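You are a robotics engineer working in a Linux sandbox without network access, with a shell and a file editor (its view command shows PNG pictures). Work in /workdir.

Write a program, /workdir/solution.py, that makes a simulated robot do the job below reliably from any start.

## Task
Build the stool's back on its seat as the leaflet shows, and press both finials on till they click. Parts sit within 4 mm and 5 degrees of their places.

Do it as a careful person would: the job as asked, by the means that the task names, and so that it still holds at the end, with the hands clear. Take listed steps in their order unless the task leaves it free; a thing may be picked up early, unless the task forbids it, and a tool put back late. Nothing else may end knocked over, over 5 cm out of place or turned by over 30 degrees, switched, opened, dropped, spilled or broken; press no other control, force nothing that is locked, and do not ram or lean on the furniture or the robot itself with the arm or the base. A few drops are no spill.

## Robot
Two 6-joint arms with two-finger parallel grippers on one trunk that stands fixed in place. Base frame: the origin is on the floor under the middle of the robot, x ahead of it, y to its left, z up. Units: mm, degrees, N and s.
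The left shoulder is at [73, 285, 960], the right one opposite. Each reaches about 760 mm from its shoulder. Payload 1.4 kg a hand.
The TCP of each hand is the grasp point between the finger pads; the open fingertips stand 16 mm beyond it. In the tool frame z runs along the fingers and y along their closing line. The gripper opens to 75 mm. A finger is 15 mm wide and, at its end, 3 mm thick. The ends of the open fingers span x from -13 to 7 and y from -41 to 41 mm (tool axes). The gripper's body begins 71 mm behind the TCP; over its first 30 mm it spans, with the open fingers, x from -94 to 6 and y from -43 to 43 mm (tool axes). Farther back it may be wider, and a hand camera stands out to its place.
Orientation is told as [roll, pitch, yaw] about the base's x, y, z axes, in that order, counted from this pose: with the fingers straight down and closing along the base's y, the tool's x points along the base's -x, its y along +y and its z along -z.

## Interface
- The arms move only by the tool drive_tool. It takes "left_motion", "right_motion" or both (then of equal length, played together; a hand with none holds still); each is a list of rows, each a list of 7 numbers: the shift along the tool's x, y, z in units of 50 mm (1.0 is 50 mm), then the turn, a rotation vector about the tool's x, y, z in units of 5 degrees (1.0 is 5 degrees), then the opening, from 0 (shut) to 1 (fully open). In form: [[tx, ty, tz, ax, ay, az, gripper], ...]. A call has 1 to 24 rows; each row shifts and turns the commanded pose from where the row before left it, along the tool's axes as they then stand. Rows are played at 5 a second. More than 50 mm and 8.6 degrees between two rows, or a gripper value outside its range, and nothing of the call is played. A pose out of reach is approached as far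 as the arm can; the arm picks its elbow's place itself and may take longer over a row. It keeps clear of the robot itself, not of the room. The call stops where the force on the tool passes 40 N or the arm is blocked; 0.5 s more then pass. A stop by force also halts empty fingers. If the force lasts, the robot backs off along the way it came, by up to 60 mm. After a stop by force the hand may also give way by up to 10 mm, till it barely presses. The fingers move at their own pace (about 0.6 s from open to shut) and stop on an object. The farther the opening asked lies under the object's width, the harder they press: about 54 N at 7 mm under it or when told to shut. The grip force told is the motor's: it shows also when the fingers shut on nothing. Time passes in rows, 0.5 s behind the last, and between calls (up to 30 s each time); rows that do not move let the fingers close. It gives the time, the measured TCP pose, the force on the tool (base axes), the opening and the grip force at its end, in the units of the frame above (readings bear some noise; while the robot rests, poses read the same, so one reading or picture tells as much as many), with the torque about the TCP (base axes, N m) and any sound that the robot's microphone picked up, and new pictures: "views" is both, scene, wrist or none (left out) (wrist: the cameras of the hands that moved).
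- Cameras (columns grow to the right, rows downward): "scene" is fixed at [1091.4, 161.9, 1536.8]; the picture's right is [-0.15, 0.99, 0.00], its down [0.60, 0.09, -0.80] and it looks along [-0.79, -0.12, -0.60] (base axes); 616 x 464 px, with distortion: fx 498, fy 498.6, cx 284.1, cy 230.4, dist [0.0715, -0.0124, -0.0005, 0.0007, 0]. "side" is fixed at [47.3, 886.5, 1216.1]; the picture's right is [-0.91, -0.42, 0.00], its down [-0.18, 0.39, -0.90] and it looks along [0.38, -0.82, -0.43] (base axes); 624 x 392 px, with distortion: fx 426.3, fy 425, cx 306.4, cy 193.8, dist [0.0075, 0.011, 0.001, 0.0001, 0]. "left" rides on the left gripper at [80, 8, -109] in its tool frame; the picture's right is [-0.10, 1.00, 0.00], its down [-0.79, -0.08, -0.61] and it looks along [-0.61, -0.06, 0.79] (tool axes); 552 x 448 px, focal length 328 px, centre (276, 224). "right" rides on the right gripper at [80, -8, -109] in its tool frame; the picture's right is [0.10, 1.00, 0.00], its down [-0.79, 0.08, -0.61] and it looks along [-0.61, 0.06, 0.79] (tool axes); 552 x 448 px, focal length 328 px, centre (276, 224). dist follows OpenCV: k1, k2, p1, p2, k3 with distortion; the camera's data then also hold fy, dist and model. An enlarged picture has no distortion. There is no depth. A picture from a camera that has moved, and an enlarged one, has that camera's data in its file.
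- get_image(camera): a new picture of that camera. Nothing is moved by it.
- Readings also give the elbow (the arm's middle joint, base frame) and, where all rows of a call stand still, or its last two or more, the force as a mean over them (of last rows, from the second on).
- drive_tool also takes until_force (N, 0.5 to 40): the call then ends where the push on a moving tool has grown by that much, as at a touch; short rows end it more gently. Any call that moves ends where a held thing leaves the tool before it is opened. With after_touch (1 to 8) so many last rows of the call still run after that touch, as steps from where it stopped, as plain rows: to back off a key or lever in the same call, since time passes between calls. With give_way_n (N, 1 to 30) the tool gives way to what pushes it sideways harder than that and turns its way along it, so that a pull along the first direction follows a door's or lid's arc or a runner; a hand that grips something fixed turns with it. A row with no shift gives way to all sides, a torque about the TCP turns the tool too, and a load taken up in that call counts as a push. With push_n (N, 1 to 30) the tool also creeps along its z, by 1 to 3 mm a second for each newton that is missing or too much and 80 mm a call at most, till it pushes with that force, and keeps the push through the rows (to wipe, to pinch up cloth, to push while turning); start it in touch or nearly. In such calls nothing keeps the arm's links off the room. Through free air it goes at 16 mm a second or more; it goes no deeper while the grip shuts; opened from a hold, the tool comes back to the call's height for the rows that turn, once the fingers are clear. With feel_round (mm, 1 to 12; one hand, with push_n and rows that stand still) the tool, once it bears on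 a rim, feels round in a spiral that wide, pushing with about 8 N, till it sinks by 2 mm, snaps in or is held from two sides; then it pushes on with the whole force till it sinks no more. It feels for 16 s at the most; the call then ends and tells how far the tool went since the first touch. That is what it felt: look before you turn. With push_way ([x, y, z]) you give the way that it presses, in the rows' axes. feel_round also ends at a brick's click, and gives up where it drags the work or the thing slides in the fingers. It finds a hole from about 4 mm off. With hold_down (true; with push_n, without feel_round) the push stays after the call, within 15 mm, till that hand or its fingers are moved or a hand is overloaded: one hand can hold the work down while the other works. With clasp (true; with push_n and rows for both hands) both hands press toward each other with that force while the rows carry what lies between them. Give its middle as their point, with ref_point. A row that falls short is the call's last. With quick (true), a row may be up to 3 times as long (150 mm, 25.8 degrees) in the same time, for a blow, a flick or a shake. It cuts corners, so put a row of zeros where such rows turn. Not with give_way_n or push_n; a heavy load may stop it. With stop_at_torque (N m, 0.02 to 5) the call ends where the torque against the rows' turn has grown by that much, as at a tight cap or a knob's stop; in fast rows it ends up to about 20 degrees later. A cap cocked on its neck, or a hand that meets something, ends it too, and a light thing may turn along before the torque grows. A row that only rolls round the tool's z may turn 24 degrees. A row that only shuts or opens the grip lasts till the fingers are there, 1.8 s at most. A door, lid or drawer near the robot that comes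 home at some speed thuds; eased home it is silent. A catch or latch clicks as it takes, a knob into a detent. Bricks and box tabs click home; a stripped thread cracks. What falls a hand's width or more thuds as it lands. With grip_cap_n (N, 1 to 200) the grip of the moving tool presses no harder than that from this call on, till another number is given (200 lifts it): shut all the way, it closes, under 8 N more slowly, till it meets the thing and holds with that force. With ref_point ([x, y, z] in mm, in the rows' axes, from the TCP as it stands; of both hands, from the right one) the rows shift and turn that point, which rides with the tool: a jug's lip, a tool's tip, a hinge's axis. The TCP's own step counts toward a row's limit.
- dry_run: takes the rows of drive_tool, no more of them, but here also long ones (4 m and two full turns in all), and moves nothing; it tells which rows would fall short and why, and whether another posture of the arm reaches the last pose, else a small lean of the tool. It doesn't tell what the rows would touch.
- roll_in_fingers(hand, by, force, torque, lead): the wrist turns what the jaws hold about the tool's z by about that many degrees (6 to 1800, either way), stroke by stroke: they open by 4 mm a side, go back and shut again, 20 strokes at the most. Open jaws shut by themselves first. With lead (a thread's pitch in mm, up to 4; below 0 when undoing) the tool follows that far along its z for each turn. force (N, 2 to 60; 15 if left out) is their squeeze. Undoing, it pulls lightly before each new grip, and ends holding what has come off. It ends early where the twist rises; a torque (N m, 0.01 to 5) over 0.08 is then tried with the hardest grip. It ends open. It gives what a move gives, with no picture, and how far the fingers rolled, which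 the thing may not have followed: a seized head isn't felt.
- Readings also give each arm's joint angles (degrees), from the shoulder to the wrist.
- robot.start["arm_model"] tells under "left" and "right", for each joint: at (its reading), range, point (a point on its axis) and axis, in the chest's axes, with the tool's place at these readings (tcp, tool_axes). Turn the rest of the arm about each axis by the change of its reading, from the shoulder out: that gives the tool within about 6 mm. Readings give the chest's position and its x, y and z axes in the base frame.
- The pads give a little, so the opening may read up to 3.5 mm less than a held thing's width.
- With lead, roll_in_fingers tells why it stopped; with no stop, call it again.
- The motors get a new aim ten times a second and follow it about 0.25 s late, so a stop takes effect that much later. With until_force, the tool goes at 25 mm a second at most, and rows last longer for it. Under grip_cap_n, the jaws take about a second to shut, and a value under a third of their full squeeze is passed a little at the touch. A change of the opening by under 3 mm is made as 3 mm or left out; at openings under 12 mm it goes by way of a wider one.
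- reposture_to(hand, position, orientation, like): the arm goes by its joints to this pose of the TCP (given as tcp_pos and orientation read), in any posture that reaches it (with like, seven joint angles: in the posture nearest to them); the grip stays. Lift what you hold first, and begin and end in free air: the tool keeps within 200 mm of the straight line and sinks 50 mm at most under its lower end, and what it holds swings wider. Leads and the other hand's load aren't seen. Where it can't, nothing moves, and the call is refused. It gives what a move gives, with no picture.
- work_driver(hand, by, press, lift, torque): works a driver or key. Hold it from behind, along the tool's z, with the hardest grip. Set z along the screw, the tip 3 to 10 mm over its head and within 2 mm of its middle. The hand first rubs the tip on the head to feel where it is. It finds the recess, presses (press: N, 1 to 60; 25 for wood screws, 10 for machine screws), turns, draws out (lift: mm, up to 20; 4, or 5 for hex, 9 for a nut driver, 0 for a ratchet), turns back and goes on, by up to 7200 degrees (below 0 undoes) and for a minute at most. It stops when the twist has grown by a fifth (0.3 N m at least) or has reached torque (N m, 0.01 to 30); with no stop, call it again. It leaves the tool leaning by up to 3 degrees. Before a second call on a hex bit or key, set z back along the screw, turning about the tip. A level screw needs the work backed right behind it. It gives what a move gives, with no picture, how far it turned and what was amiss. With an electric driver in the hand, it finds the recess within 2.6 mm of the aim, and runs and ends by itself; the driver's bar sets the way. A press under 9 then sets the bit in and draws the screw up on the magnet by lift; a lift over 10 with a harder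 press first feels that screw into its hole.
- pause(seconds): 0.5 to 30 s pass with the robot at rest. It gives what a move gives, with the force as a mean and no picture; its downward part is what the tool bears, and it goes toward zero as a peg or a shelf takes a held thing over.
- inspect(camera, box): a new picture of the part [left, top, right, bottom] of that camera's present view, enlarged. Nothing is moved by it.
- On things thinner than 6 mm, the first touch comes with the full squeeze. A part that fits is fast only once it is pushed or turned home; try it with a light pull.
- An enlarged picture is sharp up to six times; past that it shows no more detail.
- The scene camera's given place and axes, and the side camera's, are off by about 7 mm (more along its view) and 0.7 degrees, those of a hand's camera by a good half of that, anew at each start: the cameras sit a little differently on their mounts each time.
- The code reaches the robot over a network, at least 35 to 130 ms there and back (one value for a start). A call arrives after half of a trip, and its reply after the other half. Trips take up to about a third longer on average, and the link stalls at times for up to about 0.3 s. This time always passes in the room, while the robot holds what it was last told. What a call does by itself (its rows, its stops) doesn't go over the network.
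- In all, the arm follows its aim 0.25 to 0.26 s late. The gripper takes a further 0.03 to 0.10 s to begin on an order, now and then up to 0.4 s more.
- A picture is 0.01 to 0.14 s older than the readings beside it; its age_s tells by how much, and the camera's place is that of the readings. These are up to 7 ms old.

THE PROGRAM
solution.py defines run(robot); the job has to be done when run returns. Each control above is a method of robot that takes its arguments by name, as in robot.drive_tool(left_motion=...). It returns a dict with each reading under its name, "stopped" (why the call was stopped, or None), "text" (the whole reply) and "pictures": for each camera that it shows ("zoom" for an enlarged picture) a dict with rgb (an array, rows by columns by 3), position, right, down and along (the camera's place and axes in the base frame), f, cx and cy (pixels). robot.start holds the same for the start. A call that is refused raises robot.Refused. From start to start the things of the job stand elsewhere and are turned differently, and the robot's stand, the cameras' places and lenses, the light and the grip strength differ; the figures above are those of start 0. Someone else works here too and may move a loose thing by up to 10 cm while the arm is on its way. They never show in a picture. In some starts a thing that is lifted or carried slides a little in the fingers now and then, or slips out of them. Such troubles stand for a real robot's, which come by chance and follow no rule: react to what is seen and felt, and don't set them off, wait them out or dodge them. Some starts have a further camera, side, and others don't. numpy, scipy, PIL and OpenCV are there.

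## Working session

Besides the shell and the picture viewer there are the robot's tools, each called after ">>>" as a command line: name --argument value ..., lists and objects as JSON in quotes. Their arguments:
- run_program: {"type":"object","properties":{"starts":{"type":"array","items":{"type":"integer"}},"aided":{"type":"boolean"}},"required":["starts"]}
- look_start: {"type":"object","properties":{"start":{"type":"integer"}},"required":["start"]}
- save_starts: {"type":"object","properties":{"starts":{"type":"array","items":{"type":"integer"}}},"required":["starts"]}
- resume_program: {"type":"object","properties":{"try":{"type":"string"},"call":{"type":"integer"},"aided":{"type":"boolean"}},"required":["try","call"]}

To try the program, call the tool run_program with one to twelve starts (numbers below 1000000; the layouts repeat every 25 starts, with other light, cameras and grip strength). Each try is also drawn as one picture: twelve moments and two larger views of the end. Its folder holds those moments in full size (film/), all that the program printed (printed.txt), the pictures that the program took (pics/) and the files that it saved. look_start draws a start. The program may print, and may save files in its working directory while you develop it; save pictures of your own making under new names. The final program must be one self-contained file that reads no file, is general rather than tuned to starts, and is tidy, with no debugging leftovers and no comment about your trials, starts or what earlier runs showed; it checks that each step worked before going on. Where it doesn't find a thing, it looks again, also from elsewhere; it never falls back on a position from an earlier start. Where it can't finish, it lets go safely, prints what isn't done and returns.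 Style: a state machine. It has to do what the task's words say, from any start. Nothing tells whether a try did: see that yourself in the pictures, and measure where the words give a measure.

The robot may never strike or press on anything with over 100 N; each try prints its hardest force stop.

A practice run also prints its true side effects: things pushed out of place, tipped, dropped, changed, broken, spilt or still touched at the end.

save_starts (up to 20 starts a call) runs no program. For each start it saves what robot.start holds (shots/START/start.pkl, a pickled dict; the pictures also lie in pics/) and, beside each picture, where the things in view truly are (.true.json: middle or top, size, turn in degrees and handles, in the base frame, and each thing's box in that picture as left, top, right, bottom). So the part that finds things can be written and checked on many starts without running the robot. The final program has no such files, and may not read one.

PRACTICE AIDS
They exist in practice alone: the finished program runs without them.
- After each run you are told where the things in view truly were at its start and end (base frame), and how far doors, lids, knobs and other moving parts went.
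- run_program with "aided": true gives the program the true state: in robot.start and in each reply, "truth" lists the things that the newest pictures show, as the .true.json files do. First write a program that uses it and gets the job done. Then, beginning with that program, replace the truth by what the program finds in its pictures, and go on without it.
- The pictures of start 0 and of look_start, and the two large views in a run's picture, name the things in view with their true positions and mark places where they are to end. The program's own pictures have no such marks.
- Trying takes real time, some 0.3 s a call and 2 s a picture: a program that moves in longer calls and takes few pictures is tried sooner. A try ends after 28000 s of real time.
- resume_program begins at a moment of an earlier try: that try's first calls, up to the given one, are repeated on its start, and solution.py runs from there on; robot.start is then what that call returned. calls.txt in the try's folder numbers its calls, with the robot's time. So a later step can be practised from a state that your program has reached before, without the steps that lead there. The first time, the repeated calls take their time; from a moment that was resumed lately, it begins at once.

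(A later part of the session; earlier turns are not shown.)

```bash
cd /workdir; wc -l src/*.py; cat src/f_job.py
```

```text
   582 src/a_arm.py
   273 src/b_see.py
   415 src/c_parts.py
   161 src/d_bench.py
   134 src/dbg.py
   153 src/e_plan.py
   488 src/f_job.py
  2206 total


# ----------------------------------------------------------------------------------- state machine

SEARCH_SPOTS = [(x, y) for x in (-100, 70, 230) for y in (-450, -220, 0, 330) if x < 200 or y < 100]
SEARCH_TURNS = (0, 35, -35, 15)
SEARCH_ROUND = len(SEARCH_SPOTS) + 1
ASIDE = (0, 20, -20)  # after a setback, the next look is from another side
AWKWARD = 60.0        # the cost of a move that leaves no room for error
CLICK = "snap"


class Job:
    """Each state is a method that returns the next state; a Trouble leads to recover."""

    def __init__(self, robot):
        self.bench = Bench(robot)
        self.space, self.planner = self.bench.space, Planner(self.bench.space)
        self.views, self.loose, self.placed = [], [], {}
        self.piece_count, self.rack_places, self.early = 0, [], []
        self.piece = self.move = self.in_hand = self.target = None
        self.lost_at, self.searches = ARC_MIDDLE, Counter()
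        self.setbacks, self.anchor = 0, self.find_seat  # the anchor is the state at which work begins anew

    def run(self, state):
        while state is not None:
            try:
                state = state()
            except (Trouble, self.bench.robot.Refused) as trouble:
                print(trouble)
                self.setbacks += 1
                state = self.recover if self.setbacks < 12 else self.give_up

    # ---- what is known

    @property
    def open_goals(self):
        """The goals that may be worked on now: the next one, or both finials."""
        goals = [goal for goal in GOALS if goal not in self.placed]
        return goals if goals and goals[0].part is FINIAL else goals[:1]

    @property
    def missing(self):
        """The kind of part to search for, if any: one that is needed now, or that was not searched for yet."""
        known = Counter(piece.part for piece in self.loose)
        for part, count in Counter(goal.part for goal in GOALS if goal not in self.placed).items():
            needed = part is self.open_goals[0].part and not known[part]
            if known[part] < count and (needed or self.searches[part] < SEARCH_ROUND):
                return part
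        return None

    def note(self, piece, pose):
        piece.pose, piece.surveyed = pose, False
        self.space.things[piece.name] = moved_balls(pose, piece.part.balls)

    def add(self, part, pose):
        self.piece_count += 1
        piece = Piece(f"{part.name} no. {self.piece_count}", part, pose)
        self.loose.append(piece)
        self.note(piece, pose)
        return piece

    def forget(self, piece):
        self.loose.remove(piece)
        self.space.things.pop(piece.name, None)
        if not piece.guessed:
            self.lost_at, self.searches[piece.part] = at(piece.pose, piece.part.middle), 0

    def book(self, piece, goal):
        self.space.things.pop(piece.name, None)
        piece.name = goal.name
        self.note(piece, goal.pose)
        self.loose.remove(piece)
        self.placed[goal], self.setbacks = piece, 0

    def is_new(self, part, pose, ignore=None):
        """Whether no known piece is in this place."""
        others = [balls for name, balls in self.space.things.items() if name != ignore]
        return np.median(ball_distance(apply(pose, part.balls[:, :3]), others)) > 4

    def is_far(self, piece):
        """Whether the piece lies at the limit of reach, and may still be drawn nearer."""
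        reach = min(norm((at(piece.pose, piece.part.middle) - arm.foot)[:2]) for arm in self.bench.arms)
        return piece.part.turned and lean(piece.pose) > 35 and reach > 660 and piece.draws < 3

    # ---- states: getting to know the bench

    def find_seat(self):
        self.views, self.anchor = [self.bench.find_seat()], self.learn
        return self.learn

    def learn(self):
        for arm in self.bench.arms:
            if not arm.learnt:
                self.bench.park(self.bench.other(arm))
                self.views += self.bench.learn_arm(arm)
        self.anchor = self.survey
        return self.survey

    def survey(self):
        for part, pose in self.bench.survey(self.views):
            peg = self.add(part, pose)
            peg.fresh = peg.surveyed = True
            self.rack_places.append(pose)
        for part, count, views in ((RAIL, 1, self.views[-7:]), (FINIAL, 2, self.views)):
            for pose, _ in find_lying(part, views, *WORK_AREA):
                if count and self.is_new(part, pose):
                    self.add(part, pose)
                    count -= 1
        del self.space.boxes["unseen left"], self.space.boxes["unseen right"]
        self.views, self.anchor = [], self.choose
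        self.early = [piece for piece in self.loose if piece.part is FINIAL and self.planner.gets_shut_in(piece)]
        return self.choose

    def choose(self):
        """Picks the next piece and its move."""
        if not self.open_goals:
            return self.finish
        if self.missing:
            return self.search
        self.early = [piece for piece in self.early if piece in self.loose]
        goals = FINIAL_GOALS if self.early else self.open_goals
        pieces = self.early[:1] or [piece for piece in self.loose if piece.part is goals[0].part]
        pieces = [piece for piece in pieces if not piece.racked][:1] or pieces
        fresh = [piece for piece in pieces if piece.fresh]
        if not fresh:
            self.piece = pieces[0]
            return self.look
        if goals[0].part is not FINIAL and goals[0].holds(fresh[0].pose):
            self.book(fresh[0], goals[0])
            return self.choose
        self.move = self.planner.plan(fresh, goals)
        if (self.move is None or self.move.cost > AWKWARD) and self.is_far(fresh[0]):
            self.piece = fresh[0]
            return self.draw_near
        if self.move is None:
            self.early = []
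            for piece in pieces:
                piece.fresh = False
            self.loose.append(self.loose.pop(self.loose.index(pieces[0])))
            raise Trouble(f"no way was found to move a {goals[0].part.name}")
        self.piece = self.move.piece
        return self.take

    def look(self):
        """Looks closely at a loose piece, which may have been moved."""
        piece, part = self.piece, self.piece.part
        middle, points = at(piece.pose, part.middle), apply(piece.pose, part.balls[:, :3] + 6 * UP)
        elevation, distance, turn = {FINIAL: (58, 250, 30), RAIL: (58, 420, 20)}.get(part, (52, 330, 25))
        turns = np.add([-turn, turn], ASIDE[self.setbacks % 3])
        views = [self.bench.look_down(middle, turn, elevation, distance, see=points, ignore=[piece.name])
                 for turn in turns]
        views = [view for view in views if view]
        pose, quality = settle(part, views, piece.pose) if views else (piece.pose, 0)
        if quality < CERTAIN:
            others = [pair for pair in find_lying(part, views, middle[:2] - 170, middle[:2] + 170)
                      if self.is_new(part, pair[0], piece.name)]
            pose, quality = max([(pose, quality)] + others, key=lambda pair: pair[1])
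        if quality < SURE:
            self.forget(piece)
            if piece.guessed:
                return self.choose
            raise Trouble(f"the {part.name} is not where it was")
        piece.fresh, piece.guessed = norm(at(pose, part.middle) - middle) < 45, False
        self.note(piece, pose)
        return self.choose

    def search(self):
        """Looks over the bench for a missing piece, place by place, and from another side each time."""
        part = self.missing
        rounds, number = divmod(self.searches[part], SEARCH_ROUND)
        if rounds == len(SEARCH_TURNS):
            print(f"a {part.name} was not found")
            return self.give_up
        self.searches[part] += 1
        spots = [self.lost_at[:2]] + sorted(SEARCH_SPOTS, key=lambda spot: norm(spot - self.lost_at[:2]))
        view = self.bench.look_down(np.r_[spots[number], TABLE], SEARCH_TURNS[rounds], 62, 430)
        found = find_lying(part, [view], *WORK_AREA) if view else []
        if view and part in (SPINDLE, POST):
            upright = self.rack_places + [goal.pose for goal in PEG_GOALS]
            found += [settle(part, [view], pose, 10) for pose in upright
                      if self.is_new(part, pose) and share_shown(part, view, pose) > 0.5]
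        found = [pair for pair in found if pair[1] > (SURE + CERTAIN) / 2 and self.is_new(part, pair[0])]
        if not found:
            return self.choose
        self.piece = self.add(part, max(found, key=lambda pair: pair[1])[0])
        self.piece.guessed = True
        return self.look

    # ---- the piece in the hand

    def hold(self, in_hand):
        self.in_hand, arm, part = in_hand, self.move.arm, self.piece.part
        arm.load = np.zeros((0, 4)) if in_hand is None else moved_balls(in_hand, part.balls)
        arm.weight = 0.0 if in_hand is None else part.weight

    @property
    def held_pose(self):
        return self.move.arm.pose_at(self.move.arm.joints) @ self.in_hand

    @property
    def height(self):
        """How far the held piece is above its target."""
        return (at(self.held_pose, self.piece.part.middle) - at(self.target, self.piece.part.middle))[2]

    def hand_for(self, rise):
        """The hand's pose that holds the piece at this height over its target."""
        return frame(rise * UP) @ self.target @ inverse(self.in_hand)

    def carry(self, poses, rise):
        """Takes the held piece to rise above the first of these poses at which the hand can put it down."""
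        arm = self.move.arm
        for pose in poses:
            cost, hand = self.planner.rate(arm, self.piece, [pose], inverse(self.in_hand)[None], rise)
            if np.isfinite(cost[0, 0]):
                self.target = hand[0, 0] @ self.in_hand
                return self.bench.travel(arm, self.hand_for(rise))
        raise Trouble(f"the {self.piece.part.name} cannot be put there as it is held")

    def stops(self):
        """Poses in which to put the held piece down: as planned, as it rests best, and tilted as it is held."""
        part = self.piece.part
        as_held = frame(axes=self.held_pose[:3, :3]) @ frame(-part.middle)
        balls = moved_balls(as_held, part.balls)
        poses = [] if self.move.stop is None else [self.move.stop]
        for lying in (part.lying, frame((balls[:, 3] - balls[:, 2]).max() * UP) @ as_held):
            stops, costs = self.planner.stops(self.piece, lying)
            poses += list(stops[np.argsort(costs)])
        return poses

    def measure(self, doubt):
        """Finds how the held piece sits in the hand; it may have slid."""
        arm, part = self.move.arm, self.piece.part
        if arm.empty:
            raise Trouble(f"the {part.name} has slipped out")
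        views, about = self.both_views(self.held_pose), frame(place(arm.pose)) @ spun(bearing(arm.pose[:3, 1]) - 90)
        spread = np.array([1.5, 1.2, 1.5, 0.5, 3 if part is FINIAL else 1, 0 if part.turned else 0.6])
        pose, quality = fit(part.leading, views, self.held_pose, spread * [doubt, 1, doubt, 1.5, doubt, 1.5], about)
        if quality < (SURE + CERTAIN) / 2 or doubt > 1:
            slid = fit(part.leading, views, self.held_pose, spread * [6, 1.5, 6, 3, 8, 3], about, 28)
            pose, quality = slid if slid[1] > quality + 0.03 else (pose, quality)
        if quality < (SURE if part is FINIAL else PLAIN):
            raise Trouble(f"the held {part.name} is not seen")
        self.hold(inverse(arm.pose_at(arm.joints)) @ pose)
        joints = arm.solve(self.hand_for(0))
        if room(joints) < 2 or self.space.clearance(arm, joints, ignore=["left", "right"], laden=False) < -2:
            self.move.failures += 2
            raise Trouble(f"the {part.name} has turned in the fingers")

    def let_go(self):
        arm, piece = self.move.arm, self.piece
        arm.grip(piece.part.width + SPARE)
        self.hold(None)
        self.note(piece, self.target)
        arm.back_off()

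    def last_look(self):
        """Where the hand's camera sees the piece; pegs in the rack are first placed by all of them together."""
        piece, part, pose = self.piece, self.piece.part, self.piece.pose
        group = [each for each in self.loose if each.surveyed] if piece.surveyed else [piece]
        view = self.bench.picture(self.move.arm, ignore=[each.name for each in group])
        spread = {FINIAL: [5, 5, 1.5, 0, 0, 0], RAIL: [5, 5, 1.5, 0.4, 0.4, 1.5]}.get(part, [5, 5, 1.5, 0.5, 0.5, 2.5])
        if piece.racked:
            about = frame(at(pose, part.middle)) @ spun(bearing(place(pose) - place(view.camera)))
            pose = fit(joined(group), [view], np.eye(4), [2.5, 6, 2.5, 0.3, 0.3, 0.4], about)[0] @ pose
            spread = [0.8, 0.8, 0.3, 0.4, 0.4, 0]
        pose, quality = fit(part, [view], pose, spread)
        if quality < (PLAIN if piece.racked else SURE):
            raise Trouble(f"the {part.name} is not seen in front of the hand")
        return pose

    def post_observer(self):
        """Sets the other hand's camera where it sees the piece meet its mate from the side."""
        arm, goal = self.move.arm, self.move.goal
        observer, marks = self.bench.other(arm), apply(goal.pose, goal.marks) + goal.entry * UP
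        middle, observer.opening = marks.mean(0), FULL_OPENING
        behind = bearing(place(arm.pose @ arm.lens()) - middle)
        azimuth = min(behind + 75, behind - 75, key=lambda side: abs(wrap(side - bearing(observer.foot - middle))))
        azimuth += ASIDE[self.move.failures % 3]
        see = (marks[:, None] + np.outer([1, 8, 20, 35], UP)).reshape(-1, 3)
        wishes = [(middle + 40 * heading(0), bearing(observer.foot - middle), 28, 430)] if goal is RAIL_GOAL else []
        wishes += [(middle + 25 * UP, azimuth, 22, 290), (middle + 25 * UP, bearing(observer.foot - middle), 30, 330)]
        ahead = arm.solve(np.array([self.hand_for(0), self.hand_for(0) @ frame([0, 0, -BACK_OFF])]))
        arm.ahead = ahead[room(ahead) > 0]
        try:
            if not any(self.bench.go_look(observer, *wish, above=13, see=see) for wish in wishes):
                raise Trouble("the other camera finds no place to watch from")
        finally:
            arm.ahead = ahead[:0]

    def both_views(self, pose):
        """Views of the piece near this pose by both hands, each tied to what the piece is to meet."""
        arm, piece, goal, ties = self.move.arm, self.piece, self.move.goal, self.move.ties
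        marks, balls = apply(goal.pose, goal.marks) + goal.entry * UP, moved_balls(pose, piece.part.balls)
        around = np.vstack([marks - (60 if goal.mates else 20) * UP, balls[:, :3]])
        views = [self.bench.picture(arm, ignore=[piece.name]),
                 self.bench.picture(self.bench.other(arm), around, ignore=[piece.name])]
        if goal.mates:
            for view in views:
                tie_to_mates(view, goal.mates, frame(marks.mean(0)), balls)
            return views
        for view in views:
            if ties:
                view.jitter, view.correction = ties[view.arm]
            else:
                register(view, [each.hole for each in PEG_GOALS if each not in self.placed], least=1)
            if self.in_hand is not None:
                tie_to_hole(view, goal.hole)
        if not ties:  # the hole may not be in the hand's own view yet
            tie_in_height(*views, piece.part.leading, pose)
        ties.update({view.arm: (view.jitter, view.correction) for view in views})
        return views

    # ---- states: moving a piece

    def draw_near(self):
        """Rolls a far piece toward the robot under the flat of the shut fingers, which reach farther than a grasp."""
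        piece, middle = self.piece, at(self.piece.pose, self.piece.part.middle)
        arm = self.bench.nearest_first(middle)[0]
        out = unit((middle - arm.foot) * [1, 1, 0])
        arm.opening, piece.fresh, piece.draws = 0, False, piece.draws + 1
        for beyond, tilt, roll in product((30, 22, 14, 6), (62, 56, 68), (90, -90)):
            spots = middle + np.outer([beyond, -12], out) + 6 * UP
            start, end = hand_pose(spots, bearing(out), tilt) @ spun(roll) @ frame([5, 0, 0])
            way = arm.line(start, end)
            if room(way).min() > 12 and self.space.clearance(arm, way, 0, [piece.name, "left", "right"]).min() > 3:
                self.bench.travel(arm, frame(LIFT * UP) @ start)
                arm.approach(frame(22 * UP) @ start, 12 * UP, 3, slack=0.7)
                arm.glide_to(start, 5)
                arm.glide_to(end, 5)
                arm.rise(LIFT)
                return self.choose
        raise Trouble(f"the {piece.part.name} is out of reach")

    def take(self):
        piece, part, arm, hand = self.piece, self.piece.part, self.move.arm, self.move.hand
        arm.opening, piece.fresh = part.width + SPARE, False
        arm.shunned.append(hand)
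        self.bench.travel(arm, hand @ frame([0, 0, -BACK_OFF]))
        hand = self.last_look() @ inverse(piece.pose) @ hand
        arm.glide_to(hand @ frame([0, 0, -12]), 16)
        arm.approach(hand, -12 * hand[:3, 2], 1.8, slack=0 if part is FINIAL else 0.7)
        if norm(place(arm.pose) - place(hand)) > (4.5 if part is FINIAL else 9):
            raise Trouble(f"the hand does not get to the {part.name}")
        arm.relax()
        for force, least, most in part.closings:
            arm.grip(0, force)
            if not least < arm.width < most:
                raise Trouble(f"the {part.name} was not gripped")
        off = inverse(arm.pose_at(arm.joints)) @ hand
        self.hold(frame(place(off) * [1, 0, 1], turn_of(off) * [0, 1, 0]) @ inverse(self.move.grasp))
        del self.space.things[piece.name], arm.shunned[-1]
        for _ in range(4):
            arm.rise(LIFT)
            if self.space.gap(moved_balls(self.held_pose, part.balls)) > 5:
                break
        return self.line_up if self.move.stop is None else self.set_down

    def set_down(self):
        """Puts the piece down at a stop, to take it anew."""
        arm, piece = self.move.arm, self.piece
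        self.carry(self.stops(), 30)
        for rise in (4, 1, -2):
            arm.glide_to(self.hand_for(rise), 6, grip_cap_n=6 if piece.part.turned else FULL_GRIP)
            if self.height > rise + 1.5:
                break
        arm.shift(0.5 * UP, 4)  # a strained arm would spring aside when the fingers open
        self.let_go()
        self.early = [other for other in self.early if other is not piece]
        self.loose.insert(0, self.loose.pop(self.loose.index(piece)))
        return self.choose

    def line_up(self):
        """Brings the piece over its place and lines it up with both cameras."""
        arm, goal = self.move.arm, self.move.goal
        self.carry([goal.pose], goal.entry + 25)
        self.post_observer()
        self.move.ties.clear()
        self.measure(2.5)
        for attempt in range(8):
            marks = apply(self.in_hand, goal.marks)
            arm.approach(self.hand_for(goal.entry + 6), 18 * UP, 0.75 * goal.tolerance, marks, slack=0.7)
            if self.height > goal.entry + 15:
                break
            self.measure(1)
            misses = apply(self.held_pose, goal.marks) - apply(goal.pose, goal.marks)
            if (norm(misses[:, :2]).max() < goal.tolerance * (1 + attempt / 5) and self.height > goal.entry
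                    and lean(self.held_pose) < (6 if goal.part is FINIAL else 2)):
                return self.lower
        raise Trouble(f"the {goal.name} cannot be lined up")

    def lower(self):
        """Lowers the piece into its place; the hand stays high or goes aside if it has missed."""
        arm, goal = self.move.arm, self.move.goal
        for _ in range(2):
            arm.sink(self.hand_for(0), 1.5, grip_cap_n=goal.part.light_grip)
            depth, aside = goal.entry - self.height, norm((place(arm.pose) - place(self.hand_for(0)))[:2])
            if depth > max(0.35 * goal.entry, goal.entry - 14) and aside < 0.45 * depth:
                return self.press if goal.part is FINIAL else self.check
            if depth < 0.4 * goal.entry:
                break
            arm.glide_to(self.hand_for(self.height), 4)  # it has caught half-way
        arm.grip(0)
        arm.glide_to(self.hand_for(goal.entry + 25), 6)
        raise Trouble(f"the {goal.name} does not go in")

    def press(self):
        """Pushes the finial down, harder and harder, till it clicks."""
        arm = self.move.arm
        rest, arm.heard = arm.joints, ""
        with suppress(Trouble):
            for force in range(10, 35, 4):
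                if CLICK not in arm.heard:
                    arm.lean_on(rest, force)
        with suppress(Trouble):
            arm.lean_on(rest, 0)
        if CLICK not in arm.heard:
            raise Trouble("the finial does not click")
        self.book(self.piece, self.move.goal)
        self.let_go()
        return self.choose

    def check(self):
        """Lets go and makes sure that the piece sits in its place."""
        piece, goal = self.piece, self.move.goal
        self.let_go()
        spread = [1.5, 1.5, 5, 1.5, 1.5, 0 if piece.part.turned else 0.7]
        about = frame(at(goal.pose, goal.marks.mean(0)))
        pose, quality = fit(piece.part, self.both_views(self.target), self.target, spread, about)
        if quality < PLAIN or not goal.holds(pose):
            self.note(piece, pose)
            raise Trouble(f"the {goal.name} does not sit right")
        self.book(piece, goal)
        return self.choose

    # ---- states: setbacks and the end

    def recover(self):
        """Brings the hands into free air.

        A held piece gets two more tries, then it is put down; a lost one is searched for.
        """
        reply = self.bench.robot.pause(seconds=1.0)
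        for arm in self.bench.arms:
            arm.read(reply)
            arm.relax()
        if self.in_hand is not None and self.move.arm.empty:
            self.piece.pose = self.held_pose
            self.forget(self.piece)
            self.hold(None)
        if self.in_hand is not None:
            self.move.failures += 1
            self.move.arm.grip(0)
            if self.space.clearance(self.move.arm, self.move.arm.joints) < 15:
                with suppress(Trouble):
                    self.move.arm.rise(LIFT)
            return self.line_up if self.move.stop is None and self.move.failures < 3 else self.set_down
        for arm in self.bench.arms:
            if self.space.clearance(arm, arm.joints) < 15 or arm.opening == 0:
                arm.grip(max(arm.opening, min(arm.width + SPARE, FULL_OPENING)))
                with suppress(Trouble):
                    arm.back_off()
        return self.anchor

    def give_up(self):
        print("not done:", ", ".join(goal.name for goal in GOALS if goal not in self.placed))
        if self.in_hand is not None:
            with suppress(Trouble, self.bench.robot.Refused):
                self.set_down()
        if self.in_hand is not None:
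            self.target = self.held_pose
            with suppress(Trouble, self.bench.robot.Refused):
                balls = moved_balls(self.target, self.piece.part.balls)
                self.move.arm.shift((self.space.ground(balls[:, :3]) + balls[:, 3] - balls[:, 2]).max() * UP, 6)
            with suppress(Trouble, self.bench.robot.Refused):
                self.let_go()
        return self.finish

    def finish(self):
        for arm in self.bench.arms:
            with suppress(Trouble, self.bench.robot.Refused):
                self.bench.park(arm)
        return None


def run(robot):
    job = Job(robot)
    job.run(job.find_seat)
```

```bash
cd /workdir; grep -n -A8 DRAW_NEAR runs/038_start345/trace.txt | cut -c1-220 | head -80
```

```text
229:DRAW_NEAR #330 t=698 
230-   approach right 2 miss [-1.3 -1.   0.2] bias [ 0.1  1.3 -2.   1.  -0.1  0.1]
231-LOOK #337 t=740 
232-   fit finial #344 r [ 332.2 -341.1  -17.2] moved [ 8.4  1.  -0. ] lean 79.0@-166 yaw -166.6 q 0.79
233-   fit finial #344 r [ 328.8 -342.3  -17.2] moved [ 4.4 -1.3 -0. ] lean 79.0@-163 yaw -163.3 q 0.81
234:DRAW_NEAR #344 t=752 
235-   approach right 2 miss [-0.6 -0.5  1.1] bias [ 0.   1.3 -2.1  0.8 -0.4  0.2]
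236-LOOK #351 t=790 
237-   fit finial #357 r [ 292.6 -326.5  -17.2] moved [-1.1 -0.   0. ] lean 79.0@-48 yaw -48.1 q 0.94
238-   fit finial #357 r [ 288.1 -327.6  -17.2] moved [-0.2 -0.6  0. ] lean 79.0@-47 yaw -47.6 q 0.93
239:DRAW_NEAR #357 t=799 
240-   approach right 2 miss [-1.4 -1.   2.3] bias [-0.   1.7 -2.7  1.2 -0.4 -0. ]
241-LOOK #364 t=834 
242-   fit finial #370 r [ 283.9 -323.   -17.2] moved [-1.4  0.5  0. ] lean 79.0@-57 yaw -57.4 q 0.94
243-   fit finial #370 r [ 284.2 -324.4  -17.2] moved [-0.2  0.1  0. ] lean 79.0@-57 yaw -57.4 q 0.93
244-TAKE #370 t=843 right finial no. 10 at [ 295.6 -341.2  -13. ] cost 121 tilt 58 head -18 -> (array([-55., 100.,  15.]), 79)
245-   fit finial #373 r [ 283.7 -322.6  -16.8] moved [-0.3  0.4  0.4] lean 79.0@-57 yaw -57.4 q 0.88
246-   approach right 1 miss [-4.5 11.6 24. ] bias [-0.4  2.  -2.1 -0.5  0.3  0. ]
247-the hand does not get to the finial
```

```bash
cd /workdir; sed -n 215,232p runs/038_start345/trace.txt | cut -c1-220; sed -n 244,275p runs/038_start345/trace.txt | cut -c1-220; for s in 370 395 420 445; do echo == $s; grep -n -B3 -A6 DRAW_NEAR runs/038_start$s/trace.txt | cut -c1-200 | head -40; done
```

```text
   approach left 1 miss [ 0.2  0.5 -1.7] [-0.3  0.5 -1.8] bias [ 0.  -0.5 -0.2  0.3 -0.4  0.2]
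   fit group #319 l [-1.4 -1.1 -1.3] moved [-1.6 -0.6 -1.1] lean 0.2@143 yaw 0.2 q 0.67
   fit group #319 r [ 2.9 -4.3 -3.4] moved [ 2.9 -4.2 -3.3] lean 0.5@96 yaw -0.2 q 0.91
   fit rail #319 lr [ -0.7   0.1 180. ] moved [-0.6 -0.3  0.6] lean 1.0@0 yaw 0.1 q 0.77
LOWER #319 t=671 
   sink: tcp off [-1.1  1.3  1. ] turn [0.1 0.5 0.2] F [ 3.  -0.1  1.4] w 30.5
CHECK #320 t=678 
   release: off [-0.9  1.2  1. ] lean 0.5@-14 yaw 0.2 F [ 3.  -0.1  1.4] w 30.5
   fit group #324 l [-1.4  0.8 -0.4] moved [-1.4  1.  -0.3] lean 0.1@-96 yaw 0.2 q 0.78
   fit group #324 r [ 3.8 -3.8 -3. ] moved [ 3.7 -3.9 -2.8] lean 0.4@108 yaw -0.3 q 0.92
   fit rail #324 lr [ -0.5  -0.2 130.3] moved [-0.6  0.1  0.6] lean 0.3@140 yaw 0.2 q 0.79
LOOK #324 t=683 
   fit finial #330 r [ 273.  -348.   -17.2] moved [-0.2  0.7  0. ] lean 79.0@-59 yaw -59.1 q 0.94
   fit finial #330 r [ 269.6 -349.   -17.2] moved [-0.6  0.4  0. ] lean 79.0@-59 yaw -59.1 q 0.92
DRAW_NEAR #330 t=698 
   approach right 2 miss [-1.3 -1.   0.2] bias [ 0.1  1.3 -2.   1.  -0.1  0.1]
LOOK #337 t=740 
   fit finial #344 r [ 332.2 -341.1  -17.2] moved [ 8.4  1.  -0. ] lean 79.0@-166 yaw -166.6 q 0.79
TAKE #370 t=843 right finial no. 10 at [ 295.6 -341.2  -13. ] cost 121 tilt 58 head -18 -> (array([-55., 100.,  15.]), 79)
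   fit finial #373 r [ 283.7 -322.6  -16.8] moved [-0.3  0.4  0.4] lean 79.0@-57 yaw -57.4 q 0.88
   approach right 1 miss [-4.5 11.6 24. ] bias [-0.4  2.  -2.1 -0.5  0.3  0. ]
the hand does not get to the finial
RECOVER #375 t=865 
LOOK #379 t=873 
   fit finial #385 r [ 283.7 -323.7  -17.2] moved [-0.2  0.1  0. ] lean 79.0@-57 yaw -58.0 q 0.93
   fit finial #385 r [ 278.2 -328.3  -17.2] moved [0.1 0.3 0. ] lean 79.0@-58 yaw -58.9 q 0.93
TAKE #385 t=882 right finial no. 10 at [ 289.4 -346.7  -13. ] cost 119 tilt 57 head 27 -> (array([-55., -35.,  15.]), 79)
   fit finial #388 r [ 282.6 -323.1  -18.4] moved [ 4.4  5.1 -1.2] lean 79.0@-58 yaw -58.9 q 0.92
   approach right 5 miss [-5.8 -5.1 -3.8] bias [  0.6  10.  -16.8   9.5  -1.3   1.3]
the hand does not get to the finial
RECOVER #394 t=922 
LOOK #398 t=931 
   fit finial #404 r [ 288.1 -322.7  -17.2] moved [0.3 0.4 0. ] lean 79.0@-57 yaw -57.2 q 0.91
   fit finial #404 r [ 283.3 -324.2  -17.2] moved [-0.7  0.1  0. ] lean 79.0@-56 yaw -56.8 q 0.92
TAKE #404 t=941 right finial no. 10 at [ 295.1 -342.3  -13. ] cost 133 tilt 57 head 17 -> (array([-55., -35.,  15.]), 79)
   fit finial #407 r [ 286.5 -322.4  -18.6] moved [ 3.2  1.8 -1.4] lean 79.0@-56 yaw -56.8 q 0.93
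   approach right 2 miss [-6.3 -8.5 20.5] bias [ 0.6  7.6 -9.9  1.5 -0.8 -0.5]
the hand does not get to the finial
RECOVER #410 t=966 
LOOK #414 t=974 
   fit finial #420 r [ 285.7 -322.1  -17.2] moved [0.2 0.5 0. ] lean 79.0@-57 yaw -57.2 q 0.94
   fit finial #420 r [ 284.2 -323.3  -17.2] moved [-0.5  0.6  0. ] lean 79.0@-56 yaw -56.2 q 0.93
TAKE #420 t=983 right finial no. 10 at [ 297.4 -340.2  -13. ] cost 131 tilt 58 head -18 -> (array([-55., 100.,  15.]), 79)
   fit finial #423 r [ 287.1 -322.3  -17.6] moved [ 1.4 -0.3 -0.4] lean 79.0@-57 yaw -57.2 q 0.87
   approach right 1 miss [-4.3 10.2 24.5] bias [-0.4  2.3 -2.3 -0.3  0.3  0. ]
the hand does not get to the finial
RECOVER #425 t=1006 
LOOK #429 t=1014 
   fit finial #436 r [ 286.8 -324.9  -17.2] moved [-0.4  0.3  0. ] lean 79.0@-56 yaw -56.2 q 0.92
   fit finial #436 r [ 284.3 -325.   -17.2] moved [ 0.  -0.2  0. ] lean 79.0@-57 yaw -57.8 q 0.93
== 370
222-LOOK #318 t=683 
223-   fit finial #324 r [ 272.4 -348.8  -17.2] moved [-1.   0.9  0. ] lean 79.0@-59 yaw -59.1 q 0.94
224-   fit finial #324 r [ 268.7 -350.2  -17.2] moved [-0.3 -0.5  0. ] lean 79.0@-57 yaw -57.8 q 0.92
225:DRAW_NEAR #324 t=695 
226-   approach right 2 miss [-0.4 -2.4  2. ] bias [ 0.4  0.2  0.  -0.3  0.1  0.2]
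227-LOOK #331 t=738 
228-   fit finial #337 r [ 253.9 -349.   -17.2] moved [-1.  -0.1  0. ] lean 79.0@-72 yaw -72.4 q 0.94
229-   fit finial #337 r [ 249.1 -351.5  -17.2] moved [-1.2 -1.1  0. ] lean 79.0@-73 yaw -73.3 q 0.94
230:DRAW_NEAR #337 t=748 
231-   approach right 2 miss [ 0.2 -2.5  0.8] bias [ 0.5  0.2 -0.3  0.1  0.2  0.1]
232-LOOK #344 t=788 
233-   fit finial #350 r [ 242.5 -347.5  -17.2] moved [0.  0.4 0. ] lean 79.0@-93 yaw -93.3 q 0.93
234-   fit finial #350 r [ 236.8 -351.7  -17.2] moved [-1.5 -0.8  0. ] lean 79.0@-97 yaw -97.1 q 0.87
235-TAKE #350 t=798 right finial no. 10 at [ 241.3 -369.1  -13. ] cost 54 tilt 50 head 52 -> (array([-55., -35.,  15.]), 79)
236-   fit finial #353 r [ 240.6 -347.3  -19.8] moved [-1.9  0.3 -2.6] lean 79.0@-93 yaw -93.3 q 0.89
== 395
222-LOOK #316 t=668 
223-   fit finial #322 r [ 269.8 -348.   -17.2] moved [-1.3  0.4  0. ] lean 79.0@-59 yaw -59.6 q 0.94
224-   fit finial #322 r [ 263.6 -354.2  -17.2] moved [-0.1 -0.1  0. ] lean 79.0@-60 yaw -60.1 q 0.93
225:DRAW_NEAR #322 t=680 
226-   approach right 1 miss [ 0.1 -0.6  3.1] bias [ 0.   0.3 -0.1 -0.2 -0.   0.1]
227-LOOK #329 t=721 
228-   fit finial #335 r [ 259.1 -346.8  -17.2] moved [-0.4  0.8  0. ] lean 79.0@-72 yaw -72.2 q 0.93
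229-   fit finial #335 r [ 256.8 -348.6  -17.2] moved [-0.8 -1.1  0. ] lean 79.0@-73 yaw -73.5 q 0.91
230:DRAW_NEAR #335 t=732 
231-   approach right 1 miss [-0.8 -0.8  1. ] bias [ 0.   0.2 -0.2 -0.2 -0.   0.1]
232-LOOK #342 t=772 
233-   fit finial #348 r [ 243.  -349.1  -17.2] moved [-1.5  0.8  0. ] lean 79.0@-85 yaw -85.6 q 0.90
234-   fit finial #348 r [ 244.3 -350.1  -17.2] moved [-1.9 -0.4  0. ] lean 79.0@-89 yaw -89.7 q 0.93
235-TAKE #348 t=782 right finial no. 10 at [ 244.4 -371.7  -13. ] cost 53 tilt 48 head 30 -> (array([-55., -35.,  15.]), 79)
236-   fit finial #351 r [ 244.4 -349.1  -17.9] moved [ 0.1  1.  -0.7] lean 79.0@-89 yaw -89.7 q 0.90
--
241-LOOK #358 t=820 
242-   fit finial #364 r [ 261.9 -339.3  -17.2] moved [1.6 0.3 0. ] lean 79.0@-68 yaw -68.8 q 0.94
243-   fit finial #364 r [ 259.9 -340.1  -17.2] moved [0.6 1.7 0. ] lean 79.0@-69 yaw -69.5 q 0.93
244:DRAW_NEAR #364 t=830 
245-   approach right 1 miss [ 0.2 -1.5  2.5] bias [ 0.1  0.2  0.1 -0.3  0.1  0.1]
246-LOOK #371 t=865 
247-   fit finial #377 r [ 246.  -342.3  -17.2] moved [-1.8  0.6  0. ] lean 79.0@-85 yaw -85.2 q 0.92
248-   fit finial #377 r [ 240.6 -342.1  -17.2] moved [-4.8 -1.9  0. ] lean 79.0@-84 yaw -85.0 q 0.94
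249-TAKE #377 t=874 right finial no. 10 at [ 242.5 -363.6  -13. ] cost 61 tilt 42 head -12 -> (array([-55., -35.,  15.]), 79)
250-   fit finial #380 r [ 243.1 -342.1  -17.9] moved [ 2.5 -0.  -0.7] lean 79.0@-84 yaw -85.0 q 0.91
== 420
214-LOOK #311 t=647 
215-   fit finial #317 r [ 271.  -345.3  -17.2] moved [-0.5  0.8  0. ] lean 79.0@-59 yaw -59.5 q 0.94
216-   fit finial #317 r [ 268.  -349.9  -17.2] moved [-0.6  0.2  0. ] lean 79.0@-58 yaw -58.9 q 0.92
217:DRAW_NEAR #317 t=658 
218-   approach right 2 miss [-0.4 -1.1  2.7] bias [ 0.2  1.  -1.2  0.2 -0.2  0.1]
219-LOOK #324 t=697 
220-   fit finial #330 r [ 259.3 -344.   -17.2] moved [-1.1  0.6  0. ] lean 79.0@-73 yaw -73.1 q 0.94
221-   fit finial #330 r [ 254.7 -345.1  -17.2] moved [-0.7  0.5  0. ] lean 79.0@-71 yaw -71.8 q 0.93
222:DRAW_NEAR #330 t=705 
223-   approach right 2 miss [-0.7 -2.   0.8] bias [ 0.2  0.8 -1.   0.2 -0.1  0.2]
224-LOOK #337 t=746 
225-   fit finial #343 r [ 248.8 -345.1  -17.2] moved [-1.1  1.   0. ] lean 79.0@-94 yaw -94.1 q 0.93
226-   fit finial #343 r [ 248.5 -346.7  -17.2] moved [-0.9 -0.3  0. ] lean 79.0@-95 yaw -95.5 q 0.92
227-TAKE #343 t=755 right finial no. 10 at [ 247.3 -366.7  -13. ] cost 54 tilt 51 head 51 -> (array([-55., -35.,  15.]), 79)
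228-   fit finial #346 r [ 244.5 -348.7  -18.5] moved [-4.3 -3.6 -1.3] lean 79.0@-94 yaw -94.1 q 0.90
== 445
218-LOOK #314 t=675 
219-   fit finial #320 r [ 266.7 -348.3  -17.2] moved [-0.8 -0.3  0. ] lean 79.0@-58 yaw -58.2 q 0.94
220-   fit finial #320 r [ 269.8 -350.9  -17.2] moved [-0.5 -0.1  0. ] lean 79.0@-59 yaw -59.4 q 0.94
221:DRAW_NEAR #320 t=687 
222-   approach right 2 miss [-2.4 -1.1 -0.5] bias [ 0.1  1.3 -2.2  1.  -0.2  0.1]
223-LOOK #328 t=732 
224-   fit finial #334 r [ 260.3 -345.7  -17.2] moved [-1.3  1.   0. ] lean 79.0@-70 yaw -70.9 q 0.93
225-   fit finial #334 r [ 260.1 -346.   -17.2] moved [-2.3 -0.9  0. ] lean 79.0@-70 yaw -70.5 q 0.92
226:DRAW_NEAR #334 t=741 
227-   approach right 1 miss [-2.2 -1.1  3.9] bias [ 0.   0.8 -1.2  0.5 -0.2  0.1]
228-LOOK #340 t=777 
229-   fit finial #346 r [ 236.9 -345.9  -17.2] moved [-3.5 -2.8  0. ] lean 79.0@-88 yaw -88.5 q 0.94
230-   fit finial #346 r [ 239.1 -345.7  -17.2] moved [-2.6 -1.2  0. ] lean 79.0@-86 yaw -86.3 q 0.93
231-TAKE #346 t=786 right finial no. 10 at [ 237.5 -367.5  -13. ] cost 53 tilt 45 head 31 -> (array([-55., -35.,  15.]), 79)
232-   fit finial #349 r [ 238.6 -344.4  -19.2] moved [ 1.7  1.5 -2. ] lean 79.0@-88 yaw -88.5 q 0.88
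```

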